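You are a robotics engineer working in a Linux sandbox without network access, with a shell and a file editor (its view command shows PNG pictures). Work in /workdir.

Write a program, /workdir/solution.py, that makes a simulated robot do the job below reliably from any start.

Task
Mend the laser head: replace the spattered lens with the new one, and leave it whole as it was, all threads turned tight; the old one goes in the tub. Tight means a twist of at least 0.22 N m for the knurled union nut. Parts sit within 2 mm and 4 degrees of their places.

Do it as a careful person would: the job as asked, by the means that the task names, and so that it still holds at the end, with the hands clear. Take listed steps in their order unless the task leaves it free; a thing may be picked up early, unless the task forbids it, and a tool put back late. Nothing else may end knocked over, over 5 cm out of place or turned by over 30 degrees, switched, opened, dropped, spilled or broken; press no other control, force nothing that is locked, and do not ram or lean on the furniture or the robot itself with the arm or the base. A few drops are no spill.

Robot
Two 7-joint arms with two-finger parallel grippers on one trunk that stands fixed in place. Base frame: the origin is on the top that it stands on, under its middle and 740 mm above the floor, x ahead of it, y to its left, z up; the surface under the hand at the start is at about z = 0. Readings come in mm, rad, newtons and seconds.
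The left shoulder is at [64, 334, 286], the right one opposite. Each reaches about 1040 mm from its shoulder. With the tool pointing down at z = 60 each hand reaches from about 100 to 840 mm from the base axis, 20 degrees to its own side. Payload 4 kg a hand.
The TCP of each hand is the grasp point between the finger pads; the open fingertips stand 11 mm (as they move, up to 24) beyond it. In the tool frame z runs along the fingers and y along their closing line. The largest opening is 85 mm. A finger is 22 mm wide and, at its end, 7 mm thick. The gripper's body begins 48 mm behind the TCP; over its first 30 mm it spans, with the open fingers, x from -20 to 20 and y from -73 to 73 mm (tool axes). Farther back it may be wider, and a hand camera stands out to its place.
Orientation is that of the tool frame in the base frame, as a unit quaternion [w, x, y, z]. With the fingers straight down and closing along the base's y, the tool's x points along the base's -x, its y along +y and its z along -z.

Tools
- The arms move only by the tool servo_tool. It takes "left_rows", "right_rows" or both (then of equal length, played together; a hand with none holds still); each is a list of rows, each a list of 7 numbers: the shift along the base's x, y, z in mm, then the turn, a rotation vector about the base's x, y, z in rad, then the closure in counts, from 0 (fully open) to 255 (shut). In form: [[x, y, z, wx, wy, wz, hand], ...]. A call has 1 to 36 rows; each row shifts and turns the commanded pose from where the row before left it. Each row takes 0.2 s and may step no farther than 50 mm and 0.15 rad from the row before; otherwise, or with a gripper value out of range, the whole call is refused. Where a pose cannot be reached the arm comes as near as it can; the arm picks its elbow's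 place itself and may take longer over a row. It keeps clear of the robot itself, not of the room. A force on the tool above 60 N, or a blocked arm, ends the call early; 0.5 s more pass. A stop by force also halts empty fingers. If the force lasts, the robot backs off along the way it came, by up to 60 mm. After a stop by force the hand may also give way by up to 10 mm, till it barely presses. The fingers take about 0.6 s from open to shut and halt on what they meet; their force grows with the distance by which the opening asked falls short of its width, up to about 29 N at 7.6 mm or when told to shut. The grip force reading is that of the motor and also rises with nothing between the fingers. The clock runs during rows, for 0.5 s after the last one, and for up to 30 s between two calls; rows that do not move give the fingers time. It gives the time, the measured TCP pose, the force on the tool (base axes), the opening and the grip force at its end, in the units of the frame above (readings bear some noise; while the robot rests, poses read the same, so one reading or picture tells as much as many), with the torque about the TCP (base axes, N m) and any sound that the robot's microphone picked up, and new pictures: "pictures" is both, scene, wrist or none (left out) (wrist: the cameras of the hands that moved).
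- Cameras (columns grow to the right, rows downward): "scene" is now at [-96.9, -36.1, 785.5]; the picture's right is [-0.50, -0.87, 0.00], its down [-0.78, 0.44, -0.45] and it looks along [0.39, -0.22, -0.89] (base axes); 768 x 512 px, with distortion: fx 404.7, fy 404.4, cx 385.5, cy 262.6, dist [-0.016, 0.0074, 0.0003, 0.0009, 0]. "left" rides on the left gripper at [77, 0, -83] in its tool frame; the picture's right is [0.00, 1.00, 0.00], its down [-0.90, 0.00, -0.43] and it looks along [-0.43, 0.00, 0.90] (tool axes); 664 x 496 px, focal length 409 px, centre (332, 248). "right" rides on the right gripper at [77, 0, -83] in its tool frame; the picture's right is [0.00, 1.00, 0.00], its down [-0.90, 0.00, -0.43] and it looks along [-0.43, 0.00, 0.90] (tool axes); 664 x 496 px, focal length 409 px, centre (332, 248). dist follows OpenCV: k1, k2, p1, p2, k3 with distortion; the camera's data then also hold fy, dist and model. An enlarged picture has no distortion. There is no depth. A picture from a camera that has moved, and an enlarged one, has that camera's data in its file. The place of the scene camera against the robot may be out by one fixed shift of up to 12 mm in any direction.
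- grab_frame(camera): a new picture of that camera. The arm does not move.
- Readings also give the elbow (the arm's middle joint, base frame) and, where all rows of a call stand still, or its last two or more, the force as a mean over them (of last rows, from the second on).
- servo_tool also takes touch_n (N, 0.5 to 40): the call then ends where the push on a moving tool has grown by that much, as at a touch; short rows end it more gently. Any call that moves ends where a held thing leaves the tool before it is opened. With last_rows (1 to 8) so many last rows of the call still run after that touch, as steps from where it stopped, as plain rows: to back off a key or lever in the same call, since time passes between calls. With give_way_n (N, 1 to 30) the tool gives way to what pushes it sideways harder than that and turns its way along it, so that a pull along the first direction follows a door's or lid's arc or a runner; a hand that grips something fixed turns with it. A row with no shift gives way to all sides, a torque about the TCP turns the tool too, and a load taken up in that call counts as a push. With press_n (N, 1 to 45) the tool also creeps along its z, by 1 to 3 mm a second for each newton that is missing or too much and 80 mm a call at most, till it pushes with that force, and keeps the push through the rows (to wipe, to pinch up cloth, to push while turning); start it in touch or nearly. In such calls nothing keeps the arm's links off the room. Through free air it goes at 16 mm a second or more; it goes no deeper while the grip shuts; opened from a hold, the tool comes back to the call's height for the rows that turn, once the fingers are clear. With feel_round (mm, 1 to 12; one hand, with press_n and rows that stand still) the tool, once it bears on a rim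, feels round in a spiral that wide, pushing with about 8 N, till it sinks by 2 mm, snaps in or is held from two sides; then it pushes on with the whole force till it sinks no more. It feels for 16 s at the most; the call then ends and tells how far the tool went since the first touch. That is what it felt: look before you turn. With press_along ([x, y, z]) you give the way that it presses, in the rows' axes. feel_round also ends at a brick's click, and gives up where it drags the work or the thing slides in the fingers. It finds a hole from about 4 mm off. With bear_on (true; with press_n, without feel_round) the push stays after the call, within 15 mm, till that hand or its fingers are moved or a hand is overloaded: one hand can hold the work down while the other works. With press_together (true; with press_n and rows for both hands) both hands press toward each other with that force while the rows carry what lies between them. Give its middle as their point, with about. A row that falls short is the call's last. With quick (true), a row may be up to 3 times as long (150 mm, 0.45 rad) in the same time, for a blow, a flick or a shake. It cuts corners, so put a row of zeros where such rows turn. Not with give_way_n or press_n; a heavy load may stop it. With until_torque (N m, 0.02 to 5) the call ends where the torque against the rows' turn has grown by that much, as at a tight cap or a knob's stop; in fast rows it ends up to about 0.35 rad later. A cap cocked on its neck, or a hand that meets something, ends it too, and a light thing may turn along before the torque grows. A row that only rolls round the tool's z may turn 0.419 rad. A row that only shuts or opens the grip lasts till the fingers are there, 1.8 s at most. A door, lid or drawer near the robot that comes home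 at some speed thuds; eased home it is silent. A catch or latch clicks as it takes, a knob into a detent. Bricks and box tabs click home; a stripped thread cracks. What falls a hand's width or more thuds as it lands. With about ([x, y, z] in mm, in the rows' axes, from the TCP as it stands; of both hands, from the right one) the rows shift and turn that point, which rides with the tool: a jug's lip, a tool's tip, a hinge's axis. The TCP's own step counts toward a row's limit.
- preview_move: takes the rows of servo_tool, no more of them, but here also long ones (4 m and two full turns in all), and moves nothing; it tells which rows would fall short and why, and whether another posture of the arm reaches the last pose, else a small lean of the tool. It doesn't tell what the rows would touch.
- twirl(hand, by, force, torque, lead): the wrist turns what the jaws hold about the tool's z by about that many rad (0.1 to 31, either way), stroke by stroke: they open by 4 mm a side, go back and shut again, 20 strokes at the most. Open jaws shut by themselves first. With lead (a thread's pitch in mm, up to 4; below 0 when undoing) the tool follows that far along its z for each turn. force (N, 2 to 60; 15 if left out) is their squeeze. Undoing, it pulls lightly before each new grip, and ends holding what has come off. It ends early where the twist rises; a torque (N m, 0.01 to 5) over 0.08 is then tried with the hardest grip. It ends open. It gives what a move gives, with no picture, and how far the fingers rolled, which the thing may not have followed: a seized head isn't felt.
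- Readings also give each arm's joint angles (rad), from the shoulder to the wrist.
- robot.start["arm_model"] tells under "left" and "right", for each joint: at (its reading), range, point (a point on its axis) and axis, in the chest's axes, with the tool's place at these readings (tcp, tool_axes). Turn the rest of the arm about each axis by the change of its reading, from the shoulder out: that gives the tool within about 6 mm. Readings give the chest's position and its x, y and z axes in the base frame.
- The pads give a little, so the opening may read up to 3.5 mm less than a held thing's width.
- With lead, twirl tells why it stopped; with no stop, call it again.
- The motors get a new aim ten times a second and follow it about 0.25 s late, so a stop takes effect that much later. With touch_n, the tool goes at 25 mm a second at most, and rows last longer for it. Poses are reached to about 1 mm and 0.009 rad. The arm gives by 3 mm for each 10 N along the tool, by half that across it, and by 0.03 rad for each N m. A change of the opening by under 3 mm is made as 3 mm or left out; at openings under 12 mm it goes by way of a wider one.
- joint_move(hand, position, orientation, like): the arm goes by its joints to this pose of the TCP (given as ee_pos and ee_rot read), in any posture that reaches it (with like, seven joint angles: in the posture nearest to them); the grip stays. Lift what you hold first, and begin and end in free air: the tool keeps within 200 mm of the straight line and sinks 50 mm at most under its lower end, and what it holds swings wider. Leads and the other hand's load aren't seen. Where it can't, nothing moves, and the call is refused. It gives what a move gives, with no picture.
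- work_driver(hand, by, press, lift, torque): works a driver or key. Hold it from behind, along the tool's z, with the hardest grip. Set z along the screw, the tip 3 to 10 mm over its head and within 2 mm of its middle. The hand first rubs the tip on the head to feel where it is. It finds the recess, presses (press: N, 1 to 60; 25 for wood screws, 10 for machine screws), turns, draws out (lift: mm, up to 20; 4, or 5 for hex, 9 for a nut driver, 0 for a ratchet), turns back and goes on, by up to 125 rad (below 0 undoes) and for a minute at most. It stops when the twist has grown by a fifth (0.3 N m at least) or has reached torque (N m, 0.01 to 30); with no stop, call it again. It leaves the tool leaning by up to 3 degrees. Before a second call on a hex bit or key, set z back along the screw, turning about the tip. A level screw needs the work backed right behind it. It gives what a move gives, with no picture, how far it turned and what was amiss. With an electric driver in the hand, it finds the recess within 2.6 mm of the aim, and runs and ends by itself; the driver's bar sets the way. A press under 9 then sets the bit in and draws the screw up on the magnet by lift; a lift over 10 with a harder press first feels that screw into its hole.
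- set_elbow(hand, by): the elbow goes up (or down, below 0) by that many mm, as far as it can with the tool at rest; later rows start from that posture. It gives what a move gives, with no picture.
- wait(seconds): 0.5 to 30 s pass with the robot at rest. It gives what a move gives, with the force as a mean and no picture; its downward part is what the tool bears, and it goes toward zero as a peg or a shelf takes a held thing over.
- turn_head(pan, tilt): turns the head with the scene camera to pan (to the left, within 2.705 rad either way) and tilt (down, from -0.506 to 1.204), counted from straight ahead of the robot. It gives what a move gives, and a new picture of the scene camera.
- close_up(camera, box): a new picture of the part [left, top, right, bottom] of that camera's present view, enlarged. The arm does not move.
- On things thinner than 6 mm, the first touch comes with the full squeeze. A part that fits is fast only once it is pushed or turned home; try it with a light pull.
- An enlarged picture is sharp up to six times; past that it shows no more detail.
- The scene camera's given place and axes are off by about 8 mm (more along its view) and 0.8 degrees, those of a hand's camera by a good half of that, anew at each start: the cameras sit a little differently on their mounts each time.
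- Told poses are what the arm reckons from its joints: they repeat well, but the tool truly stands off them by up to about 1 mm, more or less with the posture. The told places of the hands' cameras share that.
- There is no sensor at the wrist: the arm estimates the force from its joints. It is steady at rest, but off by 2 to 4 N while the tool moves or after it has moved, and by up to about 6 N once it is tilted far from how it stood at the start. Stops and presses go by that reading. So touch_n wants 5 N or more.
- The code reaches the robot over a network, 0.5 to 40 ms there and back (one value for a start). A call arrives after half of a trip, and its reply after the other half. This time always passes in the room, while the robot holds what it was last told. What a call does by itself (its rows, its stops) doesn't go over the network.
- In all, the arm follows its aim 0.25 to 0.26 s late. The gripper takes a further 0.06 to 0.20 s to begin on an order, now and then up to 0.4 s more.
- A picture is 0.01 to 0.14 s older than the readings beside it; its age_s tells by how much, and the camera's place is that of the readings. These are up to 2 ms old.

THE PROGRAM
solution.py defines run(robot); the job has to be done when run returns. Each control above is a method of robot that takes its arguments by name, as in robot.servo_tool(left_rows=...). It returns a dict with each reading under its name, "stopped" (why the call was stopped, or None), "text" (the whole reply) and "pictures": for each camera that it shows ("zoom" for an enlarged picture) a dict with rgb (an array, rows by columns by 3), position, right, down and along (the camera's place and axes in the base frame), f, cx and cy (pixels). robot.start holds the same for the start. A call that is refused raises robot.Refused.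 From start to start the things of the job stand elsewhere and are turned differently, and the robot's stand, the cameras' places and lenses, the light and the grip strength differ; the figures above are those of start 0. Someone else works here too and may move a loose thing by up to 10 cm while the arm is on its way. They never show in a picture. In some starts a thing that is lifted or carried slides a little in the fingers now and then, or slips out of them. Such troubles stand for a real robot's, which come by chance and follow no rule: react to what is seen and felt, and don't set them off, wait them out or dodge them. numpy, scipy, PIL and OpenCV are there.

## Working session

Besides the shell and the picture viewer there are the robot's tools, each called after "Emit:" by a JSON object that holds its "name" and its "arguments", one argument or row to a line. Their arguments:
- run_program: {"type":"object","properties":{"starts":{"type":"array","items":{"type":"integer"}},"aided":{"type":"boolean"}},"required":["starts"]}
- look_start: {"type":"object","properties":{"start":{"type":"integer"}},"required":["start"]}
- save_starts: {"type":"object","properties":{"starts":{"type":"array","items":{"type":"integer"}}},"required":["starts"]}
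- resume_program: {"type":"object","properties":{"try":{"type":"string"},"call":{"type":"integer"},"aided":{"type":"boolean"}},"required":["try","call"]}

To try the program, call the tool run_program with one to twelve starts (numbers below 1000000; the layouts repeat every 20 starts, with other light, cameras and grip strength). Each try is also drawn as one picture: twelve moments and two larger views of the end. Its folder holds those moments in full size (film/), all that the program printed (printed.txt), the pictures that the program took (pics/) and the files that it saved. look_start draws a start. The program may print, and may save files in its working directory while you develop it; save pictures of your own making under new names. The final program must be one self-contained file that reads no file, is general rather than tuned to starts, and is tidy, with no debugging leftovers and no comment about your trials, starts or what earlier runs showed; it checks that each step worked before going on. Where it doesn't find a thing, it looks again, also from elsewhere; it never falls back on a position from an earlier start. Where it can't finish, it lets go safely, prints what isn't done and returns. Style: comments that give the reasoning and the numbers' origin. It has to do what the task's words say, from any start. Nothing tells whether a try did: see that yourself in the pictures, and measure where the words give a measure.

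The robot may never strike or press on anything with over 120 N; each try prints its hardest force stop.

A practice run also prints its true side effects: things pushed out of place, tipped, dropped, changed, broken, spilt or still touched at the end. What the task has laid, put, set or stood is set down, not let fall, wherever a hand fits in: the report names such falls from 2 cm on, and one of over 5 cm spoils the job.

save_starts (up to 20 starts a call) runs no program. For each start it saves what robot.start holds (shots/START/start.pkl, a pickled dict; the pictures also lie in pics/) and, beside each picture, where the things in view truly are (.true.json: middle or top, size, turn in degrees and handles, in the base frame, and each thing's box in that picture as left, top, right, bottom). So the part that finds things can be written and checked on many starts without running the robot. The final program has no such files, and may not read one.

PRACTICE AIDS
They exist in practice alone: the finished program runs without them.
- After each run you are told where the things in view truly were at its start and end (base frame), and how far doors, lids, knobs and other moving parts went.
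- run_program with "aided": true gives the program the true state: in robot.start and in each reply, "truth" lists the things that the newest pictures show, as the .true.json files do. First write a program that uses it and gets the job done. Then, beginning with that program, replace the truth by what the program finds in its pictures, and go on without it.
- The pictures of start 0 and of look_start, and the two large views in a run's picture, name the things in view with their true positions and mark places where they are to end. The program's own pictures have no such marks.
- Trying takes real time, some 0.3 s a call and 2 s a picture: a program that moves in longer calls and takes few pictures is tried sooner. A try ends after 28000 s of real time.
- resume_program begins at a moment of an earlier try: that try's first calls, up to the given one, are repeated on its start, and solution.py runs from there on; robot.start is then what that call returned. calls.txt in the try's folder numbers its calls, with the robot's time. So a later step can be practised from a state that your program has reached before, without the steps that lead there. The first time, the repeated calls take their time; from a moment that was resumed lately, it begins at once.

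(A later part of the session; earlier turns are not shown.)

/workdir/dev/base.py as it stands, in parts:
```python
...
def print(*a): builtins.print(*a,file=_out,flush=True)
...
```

```bash
cd /workdir; cat dev/e7.py; echo -----; cat dev/e8.py; echo ----; cat dev/show.py; echo ---; cat dev/m.py; cat /tmp/c.py
```

```text
def run(robot):
    H=np.array([275,-100,0.]); N=np.array([458,-84,0.]); P1=np.array([400,-200,0.]); P2=np.array([400,-331,0.])
    Z=np.array([0,0,1.])
    A=Arm(robot,'right',robot.wait(seconds=0.5)); A.g=counts(48); A.show('start')
    goto(A,H+200*Z); goto(A,N+200*Z,-2.0); r=A.pic('new'); tr(r,['new lens']); N=np.array(truth(r,'new lens')['centre'])*[1,1,0]
    goto(A,N+60*Z); r=A.pic('new'); tr(r,['new lens']); zoom(A,N+8*Z,30,'znew'); N=np.array(truth(r,'new lens')['centre'])*[1,1,0]
    goto(A,N+28.5*Z,step=8,touch_n=8); A.grip(255); A.show('new grip'); tr(A.pic('new_held'),['new lens'])
    goto(A,N+170*Z); goto(A,H+170*Z,0.); tr(A.pic('new_held'),['new lens']); goto(A,H+140*Z); A.show('hover'); tr(A.pic('new_held'),['new lens']); zoom(A,H+115*Z,35,'znew_held')
    goto(A,H+120*Z,step=2,touch_n=6); A.show('lens down'); tr(A.pic('new_in'),['new lens'])
    A.grip(counts(48)); goto(A,H+145*Z); tr(A.pic('new_seated'),['new lens']); zoom(A,H+108*Z,32,'znew_seated')
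    goto(A,H+200*Z); goto(A,P2+200*Z,0.); goto(A,P2+100*Z); tr(A.pic('nozzle_bench'),['welding nozzle'])
    goto(A,P2+50*Z,step=15); A.grip(255); A.show('nozzle grip')
    goto(A,P2+200*Z); goto(A,H+200*Z,0.); goto(A,H+170*Z); A.show('hover'); tr(A.pic('nozzle_held'),['welding nozzle','new lens'])
    goto(A,H+150*Z,step=2,touch_n=6); A.show('nozzle down'); tr(A.pic('nozzle_in'),['welding nozzle','new lens'])
    A.grip(counts(64)); goto(A,H+230*Z); tr(A.pic('nozzle_seated'),['welding nozzle','new lens'])
    goto(A,P1+230*Z,2.4); goto(A,P1+80*Z); tr(A.pic('nut_bench'),['knurled union nut'])
    goto(A,P1+45*Z,step=15); A.grip(255); A.show('nut grip')
    goto(A,P1+255*Z); goto(A,H+255*Z,2.4); A.show('hover'); tr(A.pic('nut_held'),['knurled union nut'])
    goto(A,H+160*Z,step=5,touch_n=6); A.show('nut half'); tr(A.pic('nut_held'),['knurled union nut','welding nozzle'])
    goto(A,H+144.5*Z,step=2,touch_n=6); A.show('nut down'); tr(A.pic('nut_held'),['knurled union nut','welding nozzle'])
    for k in range(5):
        r=roll(A,-4.8,dz=-1.15,until_torque=0.2); A.show('turned'); extra(r); tr(A.pic('turn'),['knurled union nut'])
        if r['stopped']: break
        A.grip(counts(64)); rollto(A,2.4); goto(A,H+146.5*Z); A.grip(255); A.show('grip')
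-----
def run(robot):
    H=np.array([275,-100,0.]); NUT=['knurled union nut']
    Z=np.array([0,0,1.])
    A=Arm(robot,'right',robot.wait(seconds=0.5)); A.g=counts(64); A.show('start')
    r=A.pic('nut_bench'); P1=np.array(truth(r,NUT[0])['centre'])*[1,1,0]
    goto(A,P1+80*Z,2.4); tr(A.pic('nut_bench'),NUT)
    goto(A,P1+45*Z,step=15); A.grip(255); A.show('nut grip')
    goto(A,P1+255*Z); goto(A,H+255*Z,2.4); A.show('hover'); tr(A.pic('nut_held'),NUT)
    goto(A,H+160*Z,step=5,touch_n=6); A.show('nut half'); tr(A.pic('nut_held'),['knurled union nut','welding nozzle'])
    goto(A,H+144.5*Z,step=2,touch_n=6); A.show('nut down'); tr(A.pic('nut_held'),['knurled union nut','welding nozzle'])
    for k in range(5):
        r=roll(A,-4.8,dz=-1.15,until_torque=0.3); A.show('turned'); tr(A.pic('turn'),NUT)
        if r['stopped']: break
        if k==0:
            A.move(A.cp+4*Z,step=2); A.show('pull'); A.move(A.cp-4*Z)
        A.grip(counts(64)); rollto(A,2.4); goto(A,H+146.5*Z); A.grip(255); A.show('grip')
    for k in range(14):
        r=roll(A,-0.3,rate=0.05,until_torque=0.3); A.show('fine'); 
        if r['stopped']: break
    tr(A.pic('turn'),NUT)
    for k in range(12):
        r=roll(A,-0.03,rate=0.05); A.show('over'); extra(r); tr(A.pic('turn'),NUT)
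----
import sys,pickle,numpy as np,cv2
from PIL import Image
L=pickle.load(open(sys.argv[1]+'/log.pkl','rb'))
if len(sys.argv)==2:
    print([(i,e['tag']) for i,e in enumerate(L)]); sys.exit()
idx=[int(a) for a in sys.argv[2:]]
ims=[]
for i in idx:
    a=np.ascontiguousarray(L[i]['pic']['rgb']); a=cv2.resize(a,(664,496)) if a.shape[1]!=664 else a.copy()
    cv2.putText(a,'%d %s'%(i,L[i]['tag']),(5,20),0,0.6,(255,255,0),2); ims.append(a)
c=2 if len(ims)<=4 else 3
while len(ims)%c: ims.append(0*ims[0])
S=Image.fromarray(np.vstack([np.hstack(ims[i:i+c]) for i in range(0,len(ims),c)]))
if S.width>1600: S=S.resize((1600,int(S.height*1600/S.width)),Image.LANCZOS)
S.save('/tmp/a.png')
---
import sys
from PIL import Image
import numpy as np
out=sys.argv[1]; cols=int(sys.argv[2]); fs=sys.argv[3:]
ims=[Image.open(f).convert('RGB') for f in fs]
w=max(i.width for i in ims); h=max(i.height for i in ims)
rows=(len(ims)+cols-1)//cols
S=Image.new('RGB',(w*cols,h*rows))
for k,i in enumerate(ims): S.paste(i,((k%cols)*w,(k//cols)*h))
if S.width>1600: S=S.resize((1600,int(S.height*1600/S.width)),Image.LANCZOS)
S.save(out)
import pickle,numpy as np,cv2
from scipy.optimize import least_squares
from scipy.spatial.transform import Rotation as Rot
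np.set_printoptions(suppress=True,precision=2,linewidth=150)
def tip(c,P):
    d=P-c['position']; z=d@c['along']; u=c['cx']+c['f']*(d@c['right'])/z; v=c['cy']+c['f']*(d@c['down'])/z
    w=int(14*c['f']/z); x0,y0=int(u-w),int(v-w)
    a=c['rgb'][y0:y0+2*w,x0:x0+2*w].astype(np.float32)
    cop=(a[...,0]>1.35*a[...,1])&(a[...,0]>60)
    r=2.0*c['f']/z
    g=a[...,0]
    dog=cv2.GaussianBlur(g,(0,0),r*1.4)-cv2.GaussianBlur(g,(0,0),r*0.6)
    dog*=cv2.GaussianBlur(cop.astype(np.float32),(0,0),r*1.4)
    y,x=np.unravel_index(dog.argmax(),dog.shape)
    yy,xx=np.mgrid[:2*w,:2*w]; m=np.hypot(xx-x,yy-y)<r*1.6
    hi=np.percentile(g[m],85); lo=g[m].min()
    wt=np.clip((hi-g)/(hi-lo)*2-0.5,0,1)*m
    return np.array([x0+(wt*xx).sum()/wt.sum()+.5,y0+(wt*yy).sum()/wt.sum()+.5])
for run,H,idx in (('008_start0',[275,-100,192],range(6)),('007_start0',[275,-100,192],range(6)),('007_start7',[225,100,192],range(6)),('007_start1',[275,50,192],range(6))):
    L=pickle.load(open(f'runs/{run}/log.pkl','rb')); H=np.array(H,float); L=[L[i] for i in idx]
    U=[tip(e['pic'],H) for e in L]
    print(run)
    for e in L: print('  base diff',e['pic']['position']-e['p']-e['R']@[77,0,-83])
    for mode in ('cam','tcp'):
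        def res(x):
            o=[]
            for e,u in zip(L,U):
                c=e['pic']; A=np.array([c['right'],c['down'],c['along']]).T
                pos=c['position'] if mode=='cam' else e['p']+A@np.array([[0,1,0],[-.903,0,-.43],[-.43,0,.903]])@[77,0,-83]
                pos=pos+A@x[:3]; A=A@Rot.from_rotvec(x[3:6]/1000).as_matrix()
                d=A.T@(H+x[6:]-pos); o+=list((np.array([c['cx'],c['cy']])+c['f']*d[:2]/d[2]-u)*d[2]/c['f'])
            return np.r_[np.array(o)/0.2,x[:3]/3,x[3:6]/5,x[8]/0.5]
        s=least_squares(res,np.zeros(9)); print('  ',mode,s.x,'res mm',s.fun[:-7]*0.2)
```

```bash
cd /workdir; python3 dev/show.py runs/008_start0; python3 dev/show.py runs/009_start0;  python3 dev/show.py runs/010_start0; python3 dev/show.py runs/008_start0 0 1 2 3 5 6; cat shots/0/pics/*scene*.true.json | head -120
```

```text
[(0, 'cal'), (1, 'cal'), (2, 'cal'), (3, 'cal'), (4, 'cal'), (5, 'zcal'), (6, 'pull'), (7, 'pull'), (8, 'nut_held'), (9, 'nut_held'), (10, 'nut_held'), (11, 'nut_held'), (12, 'nut_down'), (13, 'nut_bench'), (14, 'znut'), (15, 'nozzle_on'), (16, 'nozzle_on'), (17, 'znozzle'), (18, 'nozzle_held'), (19, 'nozzle_held'), (20, 'nozzle_held'), (21, 'nozzle_held'), (22, 'nozzle_down'), (23, 'nozzle_bench'), (24, 'znozzle'), (25, 'old'), (26, 'zold'), (27, 'old_held'), (28, 'old_held'), (29, 'old_held'), (30, 'old_held'), (31, 'tub'), (32, 'zold'), (33, 'seat'), (34, 'zseat'), (35, 'new'), (36, 'new'), (37, 'znew'), (38, 'new_held'), (39, 'new_held'), (40, 'new_held')]
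[(0, 'new'), (1, 'new'), (2, 'znew'), (3, 'new_held'), (4, 'new_held'), (5, 'new_held'), (6, 'znew_held'), (7, 'new_in'), (8, 'new_seated'), (9, 'znew_seated'), (10, 'nozzle_bench'), (11, 'nozzle_held'), (12, 'nozzle_in'), (13, 'nozzle_seated'), (14, 'nut_bench'), (15, 'nut_held'), (16, 'nut_held'), (17, 'nut_held'), (18, 'turn'), (19, 'turn')]
[(0, 'nut_bench'), (1, 'nut_bench'), (2, 'nut_held'), (3, 'nut_held'), (4, 'nut_held'), (5, 'turn'), (6, 'turn'), (7, 'turn'), (8, 'turn'), (9, 'turn'), (10, 'turn'), (11, 'turn'), (12, 'turn'), (13, 'turn'), (14, 'turn'), (15, 'turn'), (16, 'turn'), (17, 'turn'), (18, 'turn'), (19, 'turn'), (20, 'turn'), (21, 'turn'), (22, 'turn')]
{"time_s": 0.0, "things": [{"name": "new lens", "centre": [458.0, -84.0, 8.0], "size": [36.0, 36.0, 15.0], "yaw": 133.0, "tilt": 0, "foot_top_z": [0.0, 15.0], "box": [272, 201, 289, 218]}, {"name": "welding nozzle", "centre": [275.0, -100.0, 150.0], "size": [36.0, 36.0, 84.0], "yaw": -90.0, "tilt": 0, "foot_top_z": [108.0, 192.0], "box": [303, 221, 319, 247]}, {"name": "knurled union nut", "centre": [275.0, -100.0, 114.0], "size": [54.0, 54.0, 35.0], "yaw": -90.0, "tilt": 0, "foot_top_z": [96.0, 131.0], "box": [298, 228, 329, 262]}, {"name": "used tub", "top": [275.0, -285.0, 4.0], "size": [99.0, 89.0], "yaw": -90.0}, {"name": "tub", "centre": [275.0, -285.0, 16.0], "size": [105.0, 95.0, 32.0], "yaw": -90.0, "tilt": 0, "foot_top_z": [0.0, 32.0], "box": [369, 203, 426, 256]}, {"name": "laser head leaflet", "centre": [618.0, -176.0, 133.0], "size": [420.0, 193.0, 265.0], "yaw": -92.0, "tilt": 0, "foot_top_z": [0.0, 265.0], "box": [144, 7, 382, 210]}]}
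```

View /tmp/a.png

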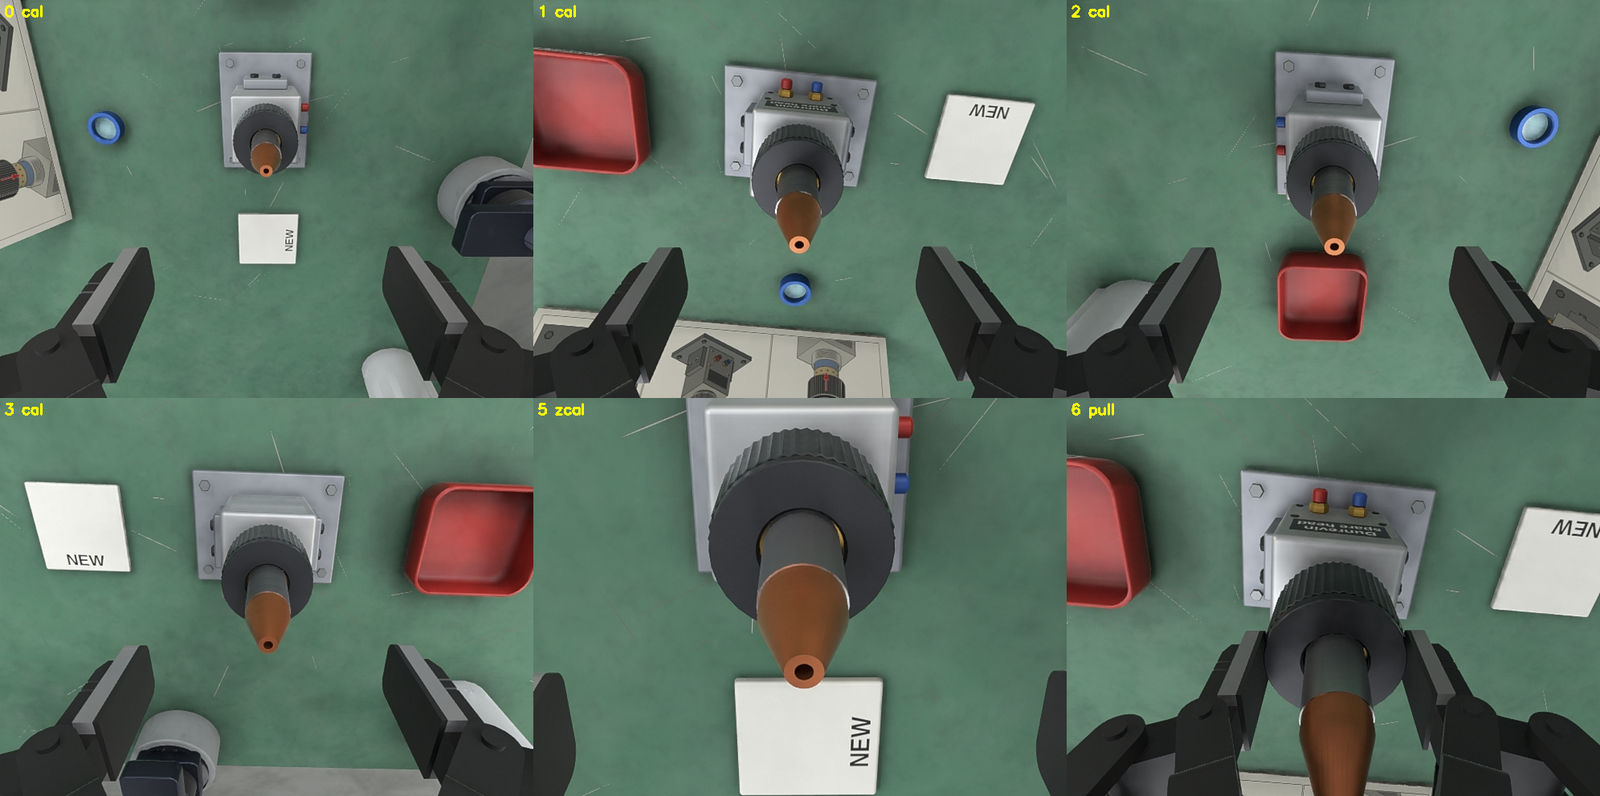

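View /workdir/start0/pics/000_scene.png

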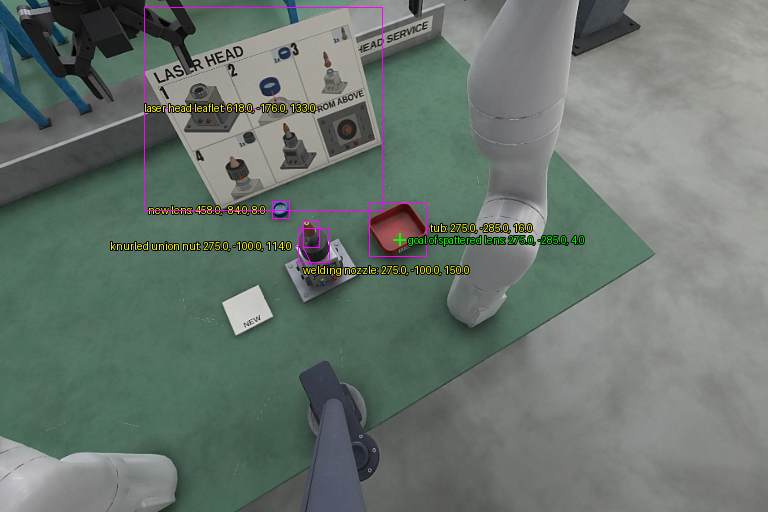

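```bash
cd /workdir; python3 dev/show.py runs/008_start0 8 11 13 14 16 17 18 21 23; cp /tmp/a.png /tmp/a1.png; python3 dev/show.py runs/008_start0 24 25 26 27 30 31 32 33 34; cp /tmp/a.png /tmp/a2.png; python3 dev/show.py runs/009_start0 1 2 3 5 6 8 9 11 13; cp /tmp/a.png /tmp/a3.png
```

```text
(no output)
```

View /tmp/a1.png

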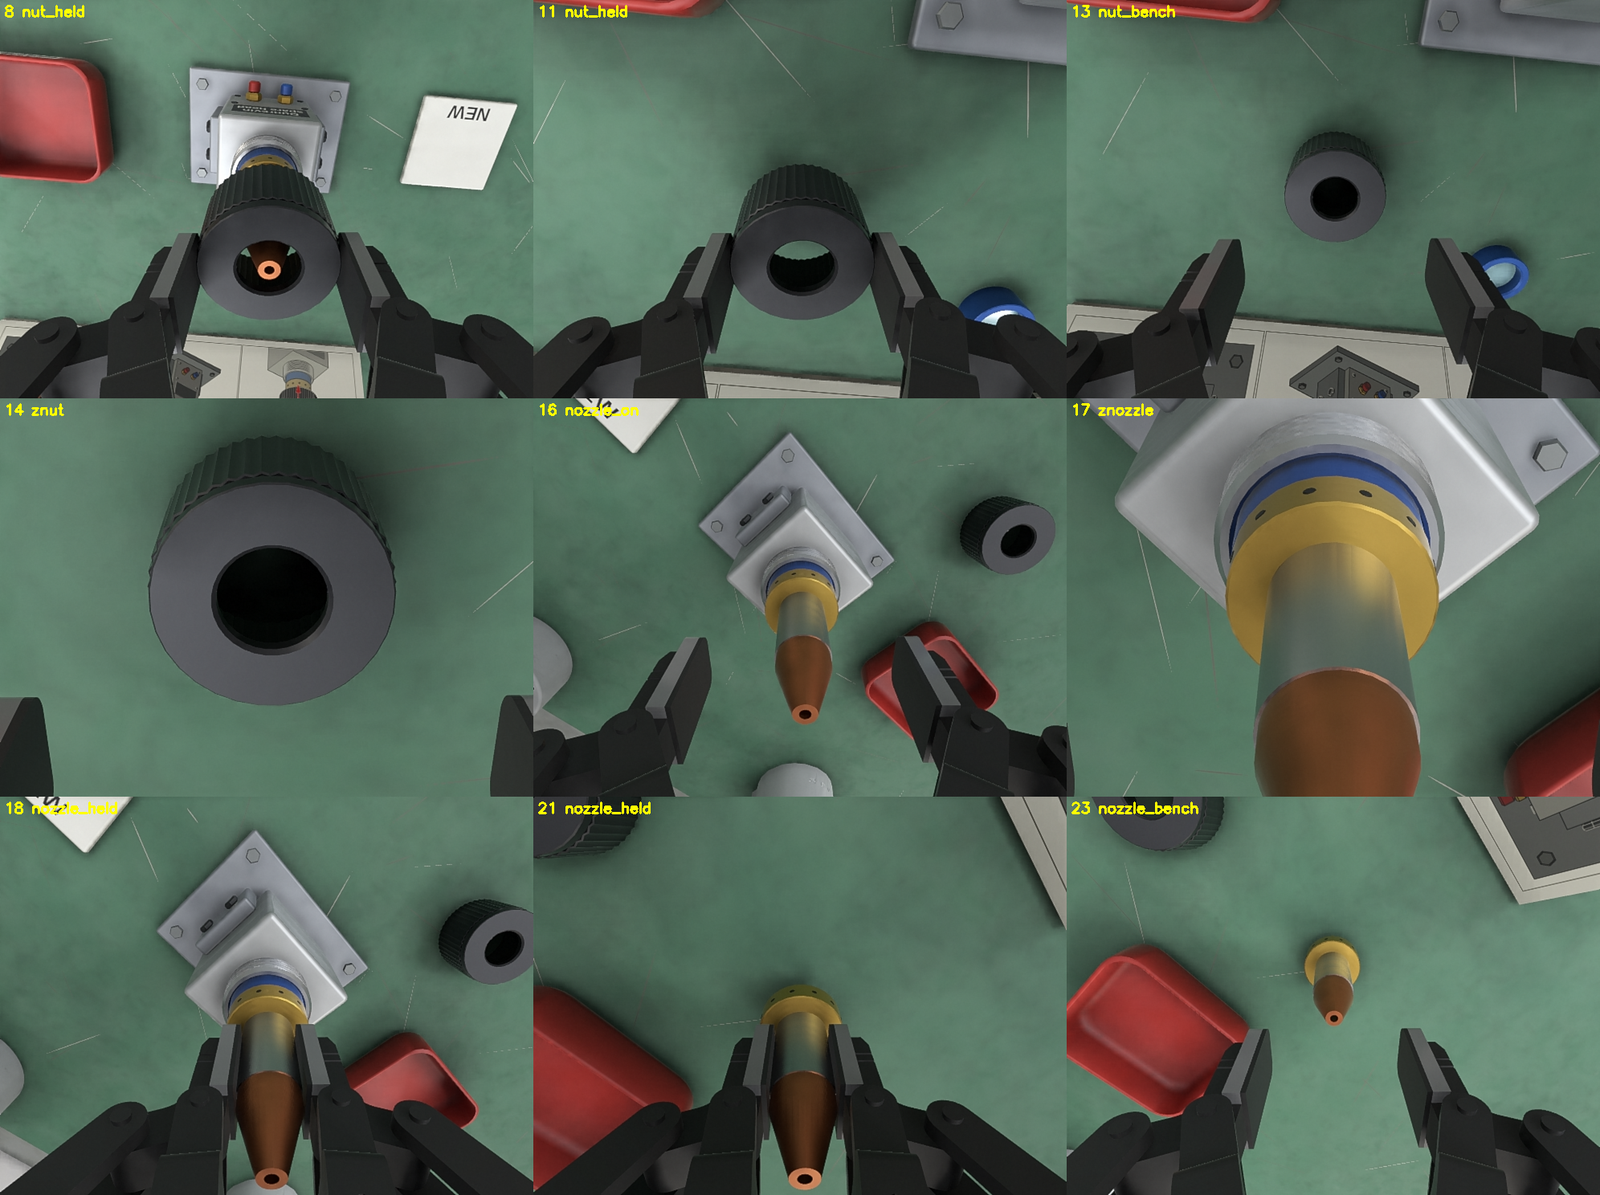

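View /tmp/a2.png

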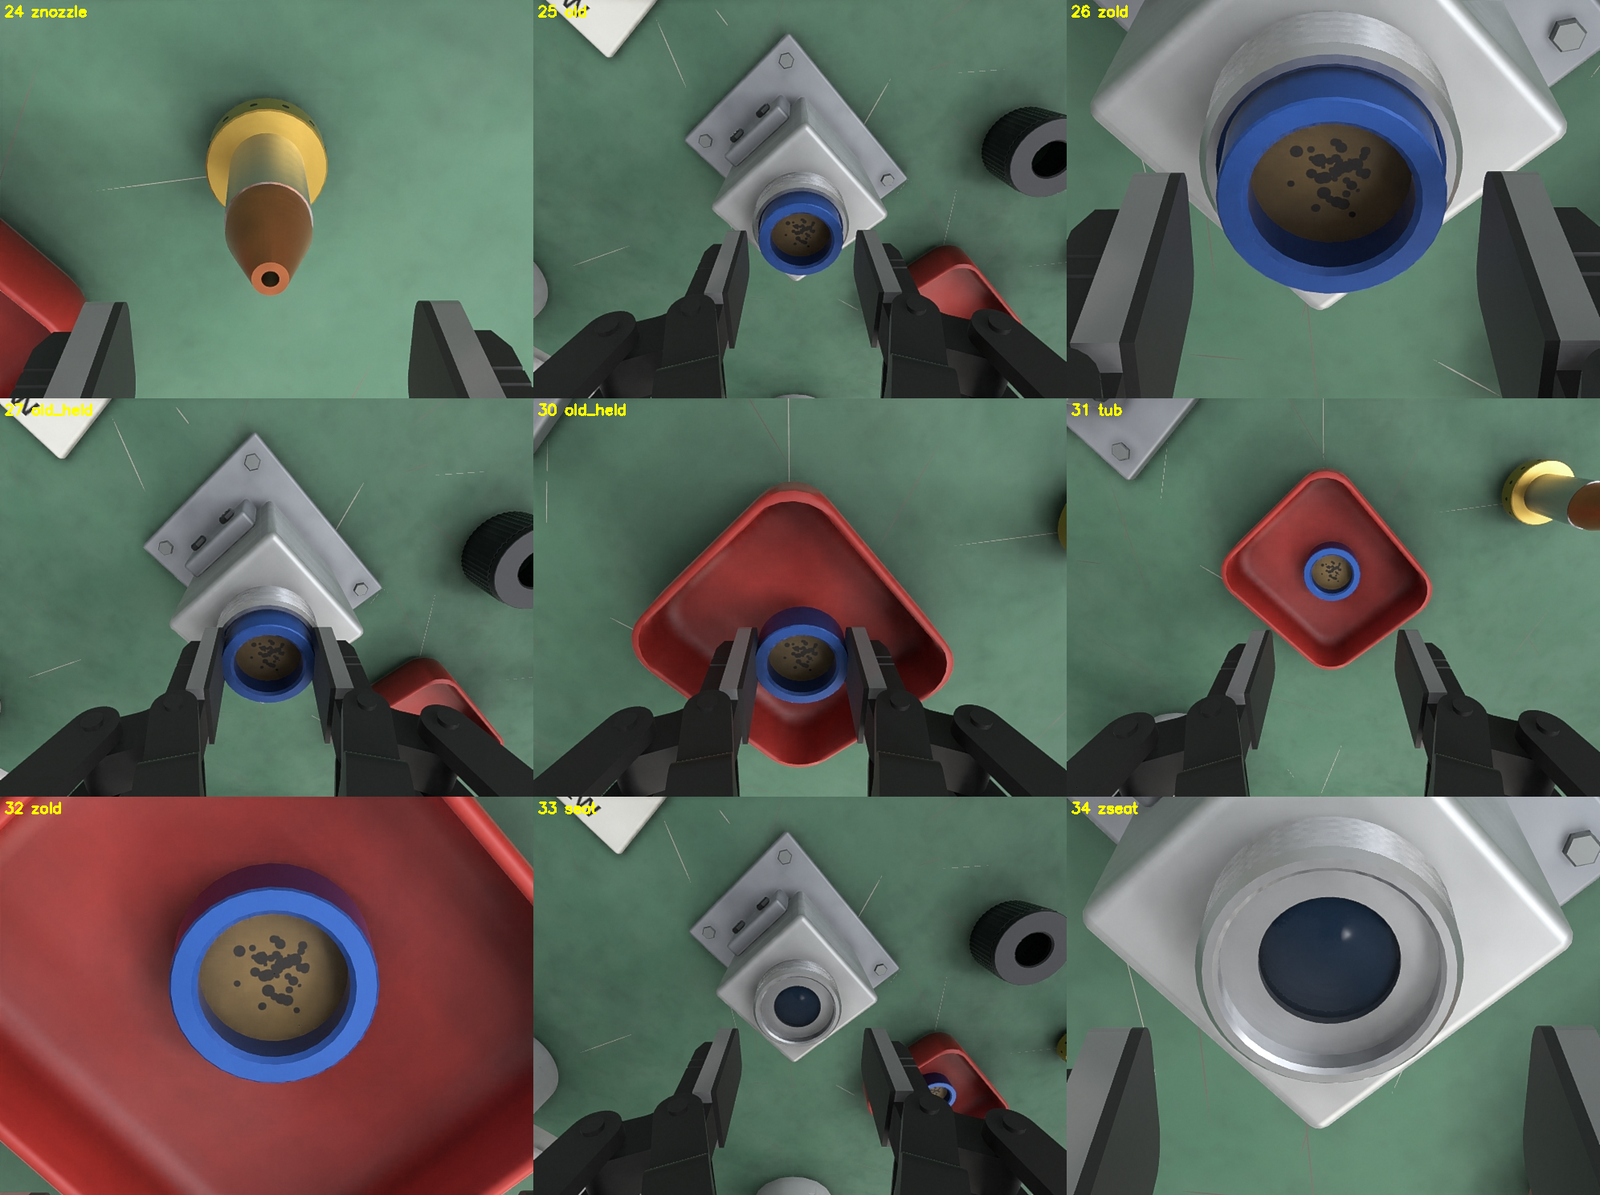

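View /tmp/a3.png

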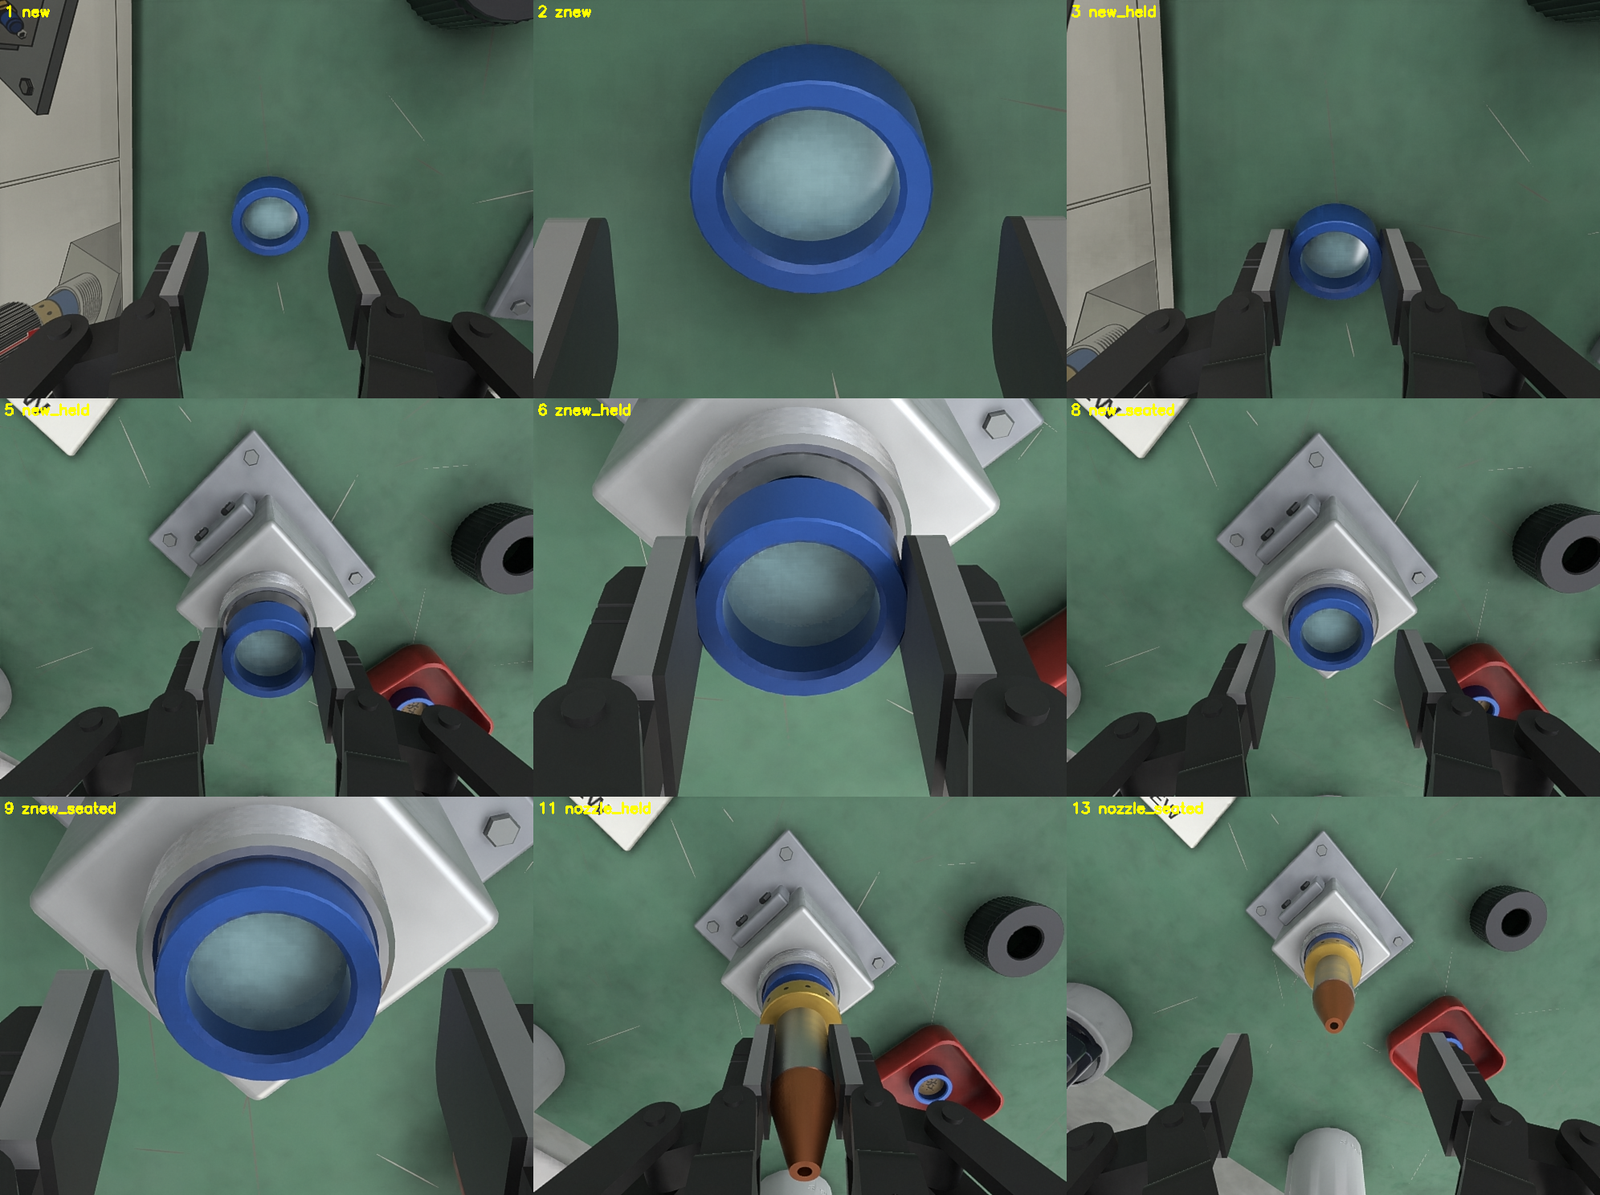

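```bash
cd /workdir; cat > /tmp/s.py <<'E'
import pickle,json,glob,numpy as np,cv2
np.set_printoptions(suppress=True,precision=2,linewidth=200)
for s in range(20):
    st=pickle.load(open(f'shots/{s}/start.pkl','rb'))
    T={}
    for f in glob.glob(f'shots/{s}/pics/*.true.json'):
        for t in json.load(open(f))['things']: T[t['name']]=t
    H=np.array((T.get('welding nozzle') or T.get('knurled union nut'))['centre'][:2])
    g=lambda n:(np.array(T[n]['centre'][:2])-H).astype(int) if n in T else None
    o=[]
    for c in ('scene','left','right'):
        a=st['pictures'][c]['rgb'].reshape(-1,3).astype(float)
        m=(a[:,1]>a[:,0]*1.15)&(a[:,1]>a[:,2]*1.02)
        o.append(np.median(a[m],0).astype(int) if m.sum()>1000 else None)
    print(s,H.astype(int),'lens',g('new lens'),T.get('new lens',{}).get('tilt'),T.get('new lens',{}).get('foot_top_z'),'pad',g('optics pad'),'leaf',g('laser head leaflet'),T.get('laser head leaflet',{}).get('yaw'),*o,int(st['pictures']['left']['f']))
print({k:v for k,v in st['pictures']['left'].items() if k!='rgb'}); print({k:v for k,v in st['pictures']['scene'].items() if k!='rgb'}); print(st['left_ee_rot'],st['left_ee_pos']); print(st.keys())
E
python3 /tmp/s.py
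```

```text
0 [ 275 -100] lens [183  16] 0 [0.0, 15.0] pad None leaf [343 -76] -92.0 [ 80 110  94] [ 93 121  99] [ 95 129 108] 409
1 [275  50] lens [-59  40] 19 [-1.0, 26.0] pad None leaf [299  41] -76.0 [ 77 108  89] [ 80 109  89] [ 88 119  99] 409
2 [275  50] lens [-79  42] 0 [0.0, 15.0] pad None leaf [333  26] -109.0 [ 90 119  91] [ 90 123  98] [ 97 132 105] 409
3 [275 100] lens [-77 161] 0 [6.0, 21.0] pad [-43 158] leaf [211  60] -86.0 [ 99 132 105] [114 158 130] [ 99 125  97] 409
4 [275  50] lens [-118  192] 12 [-2.0, 23.0] pad [-73 152] leaf [282  20] -106.0 [106 137 108] [ 85 112  88] [111 143 116] 409
5 [275  50] lens [ 98 134] 0 [0.0, 15.0] pad [ -5 170] leaf [344  -7] -79.0 [ 94 124  96] [101 139 109] [ 93 119  91] 409
6 [225  50] lens [-93  95] 0 [0.0, 15.0] pad [ -5 170] leaf [217  81] -105.0 [ 96 129 103] [109 145 115] [113 145 116] 409
7 [225 100] lens [-137  -41] 0 [0.0, 15.0] pad None leaf [203 120] -95.0 [111 154 125] [118 161 134] [104 142 119] 409
8 [175   0] lens [-91 176] 0 [0.0, 15.0] pad None leaf [246 114] -79.0 [ 87 120  95] [ 95 129 106] [107 140 111] 409
9 [275  50] lens [ 10 -84] 0 [0.0, 15.0] pad [ -5 170] leaf [203 -29] -92.0 [ 94 129 108] [100 130 101] [108 141 112] 409
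10 [275  50] lens [-139   38] 0 [0.0, 15.0] pad None leaf [ 223 -106] -77.0 [ 99 143 120] [111 152 125] [102 148 127] 409
11 [275   0] lens [-115 -103] 0 [0.0, 15.0] pad [ -5 170] leaf [304  47] -79.0 [ 99 136 113] [100 143 120] [112 149 121] 409
12 [225  50] lens [-34 -69] 26 [-3.0, 32.0] pad [ -5 170] leaf [196  63] -97.0 [ 85 118  94] [ 72 101  78] [ 99 136 109] 409
13 [175   0] lens [93 -9] 0 [0.0, 15.0] pad None leaf [286  53] -105.0 [ 79 108  84] [ 95 123  95] [116 157 125] 409
14 [225 100] lens [-157   -3] 0 [0.0, 15.0] pad [ -5 170] leaf [277 -15] -98.0 [ 81 106  82] [76 95 72] [ 86 115  91] 409
15 [275 -50] lens [-111  117] 0 [0.0, 15.0] pad None leaf [361 -25] -87.0 [ 83 112  92] [ 82 113  92] [102 139 114] 409
16 [275 -50] lens [-19 210] 19 [-2.0, 27.0] pad [  6 162] leaf [361 -19] -83.0 [101 143 119] [ 93 129 105] [105 145 119] 409
17 [225  50] lens [100 157] 0 [6.0, 21.0] pad [ 72 132] leaf [ 348 -133] -100.0 [ 83 116  92] [ 93 128 103] [ 97 133 106] 409
18 [275  50] lens [-162  -47] 0 [0.0, 15.0] pad [ -5 170] leaf [216 -35] -100.0 [108 152 126] [127 163 131] [139 177 146] 409
19 [275 -50] lens [120 210] 0 [0.0, 15.0] pad [ -5 170] leaf [239 -51] -97.0 [ 98 127  95] [109 145 112] [103 134 103] 409
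{'position': array([283.1, 106.6, 480.4]), 'right': array([-0.,  1.,  0.]), 'down': array([ 0.9 , -0.  ,  0.43]), 'along': array([ 0.43,  0.  , -0.9 ]), 'f': 409.0, 'cx': 332.0, 'cy': 248.0, 'age_s': 0.037}
{'position': array([-87.4,  -3.2, 785.4]), 'right': array([-0.04, -1.  ,  0.  ]), 'down': array([-0.89,  0.04, -0.45]), 'along': array([ 0.45, -0.02, -0.89]), 'f': 394.8, 'cx': 385.5, 'cy': 262.6, 'fy': 394.5, 'dist': array([-0.02,  0.01,  0.  ,  0.  ,  0.  ]), 'model': 'radial', 'age_s': 0.024}
[0.0, 0.0, 1.0, 0.0] [360.8, 105.7, 397.3]
dict_keys(['stopped', 'text', 'time_s', 'left_ee_pos', 'left_ee_rot', 'left_ft_force', 'left_ft_torque', 'left_finger_gap', 'left_finger_force', 'left_joint angles', 'left_elbow', 'right_ee_pos', 'right_ee_rot', 'right_ft_force', 'right_ft_torque', 'right_finger_gap', 'right_finger_force', 'right_joint angles', 'right_elbow', 'chest position', 'chest axes', 'head pan, tilt', 'pictures', 'arm_model'])
```

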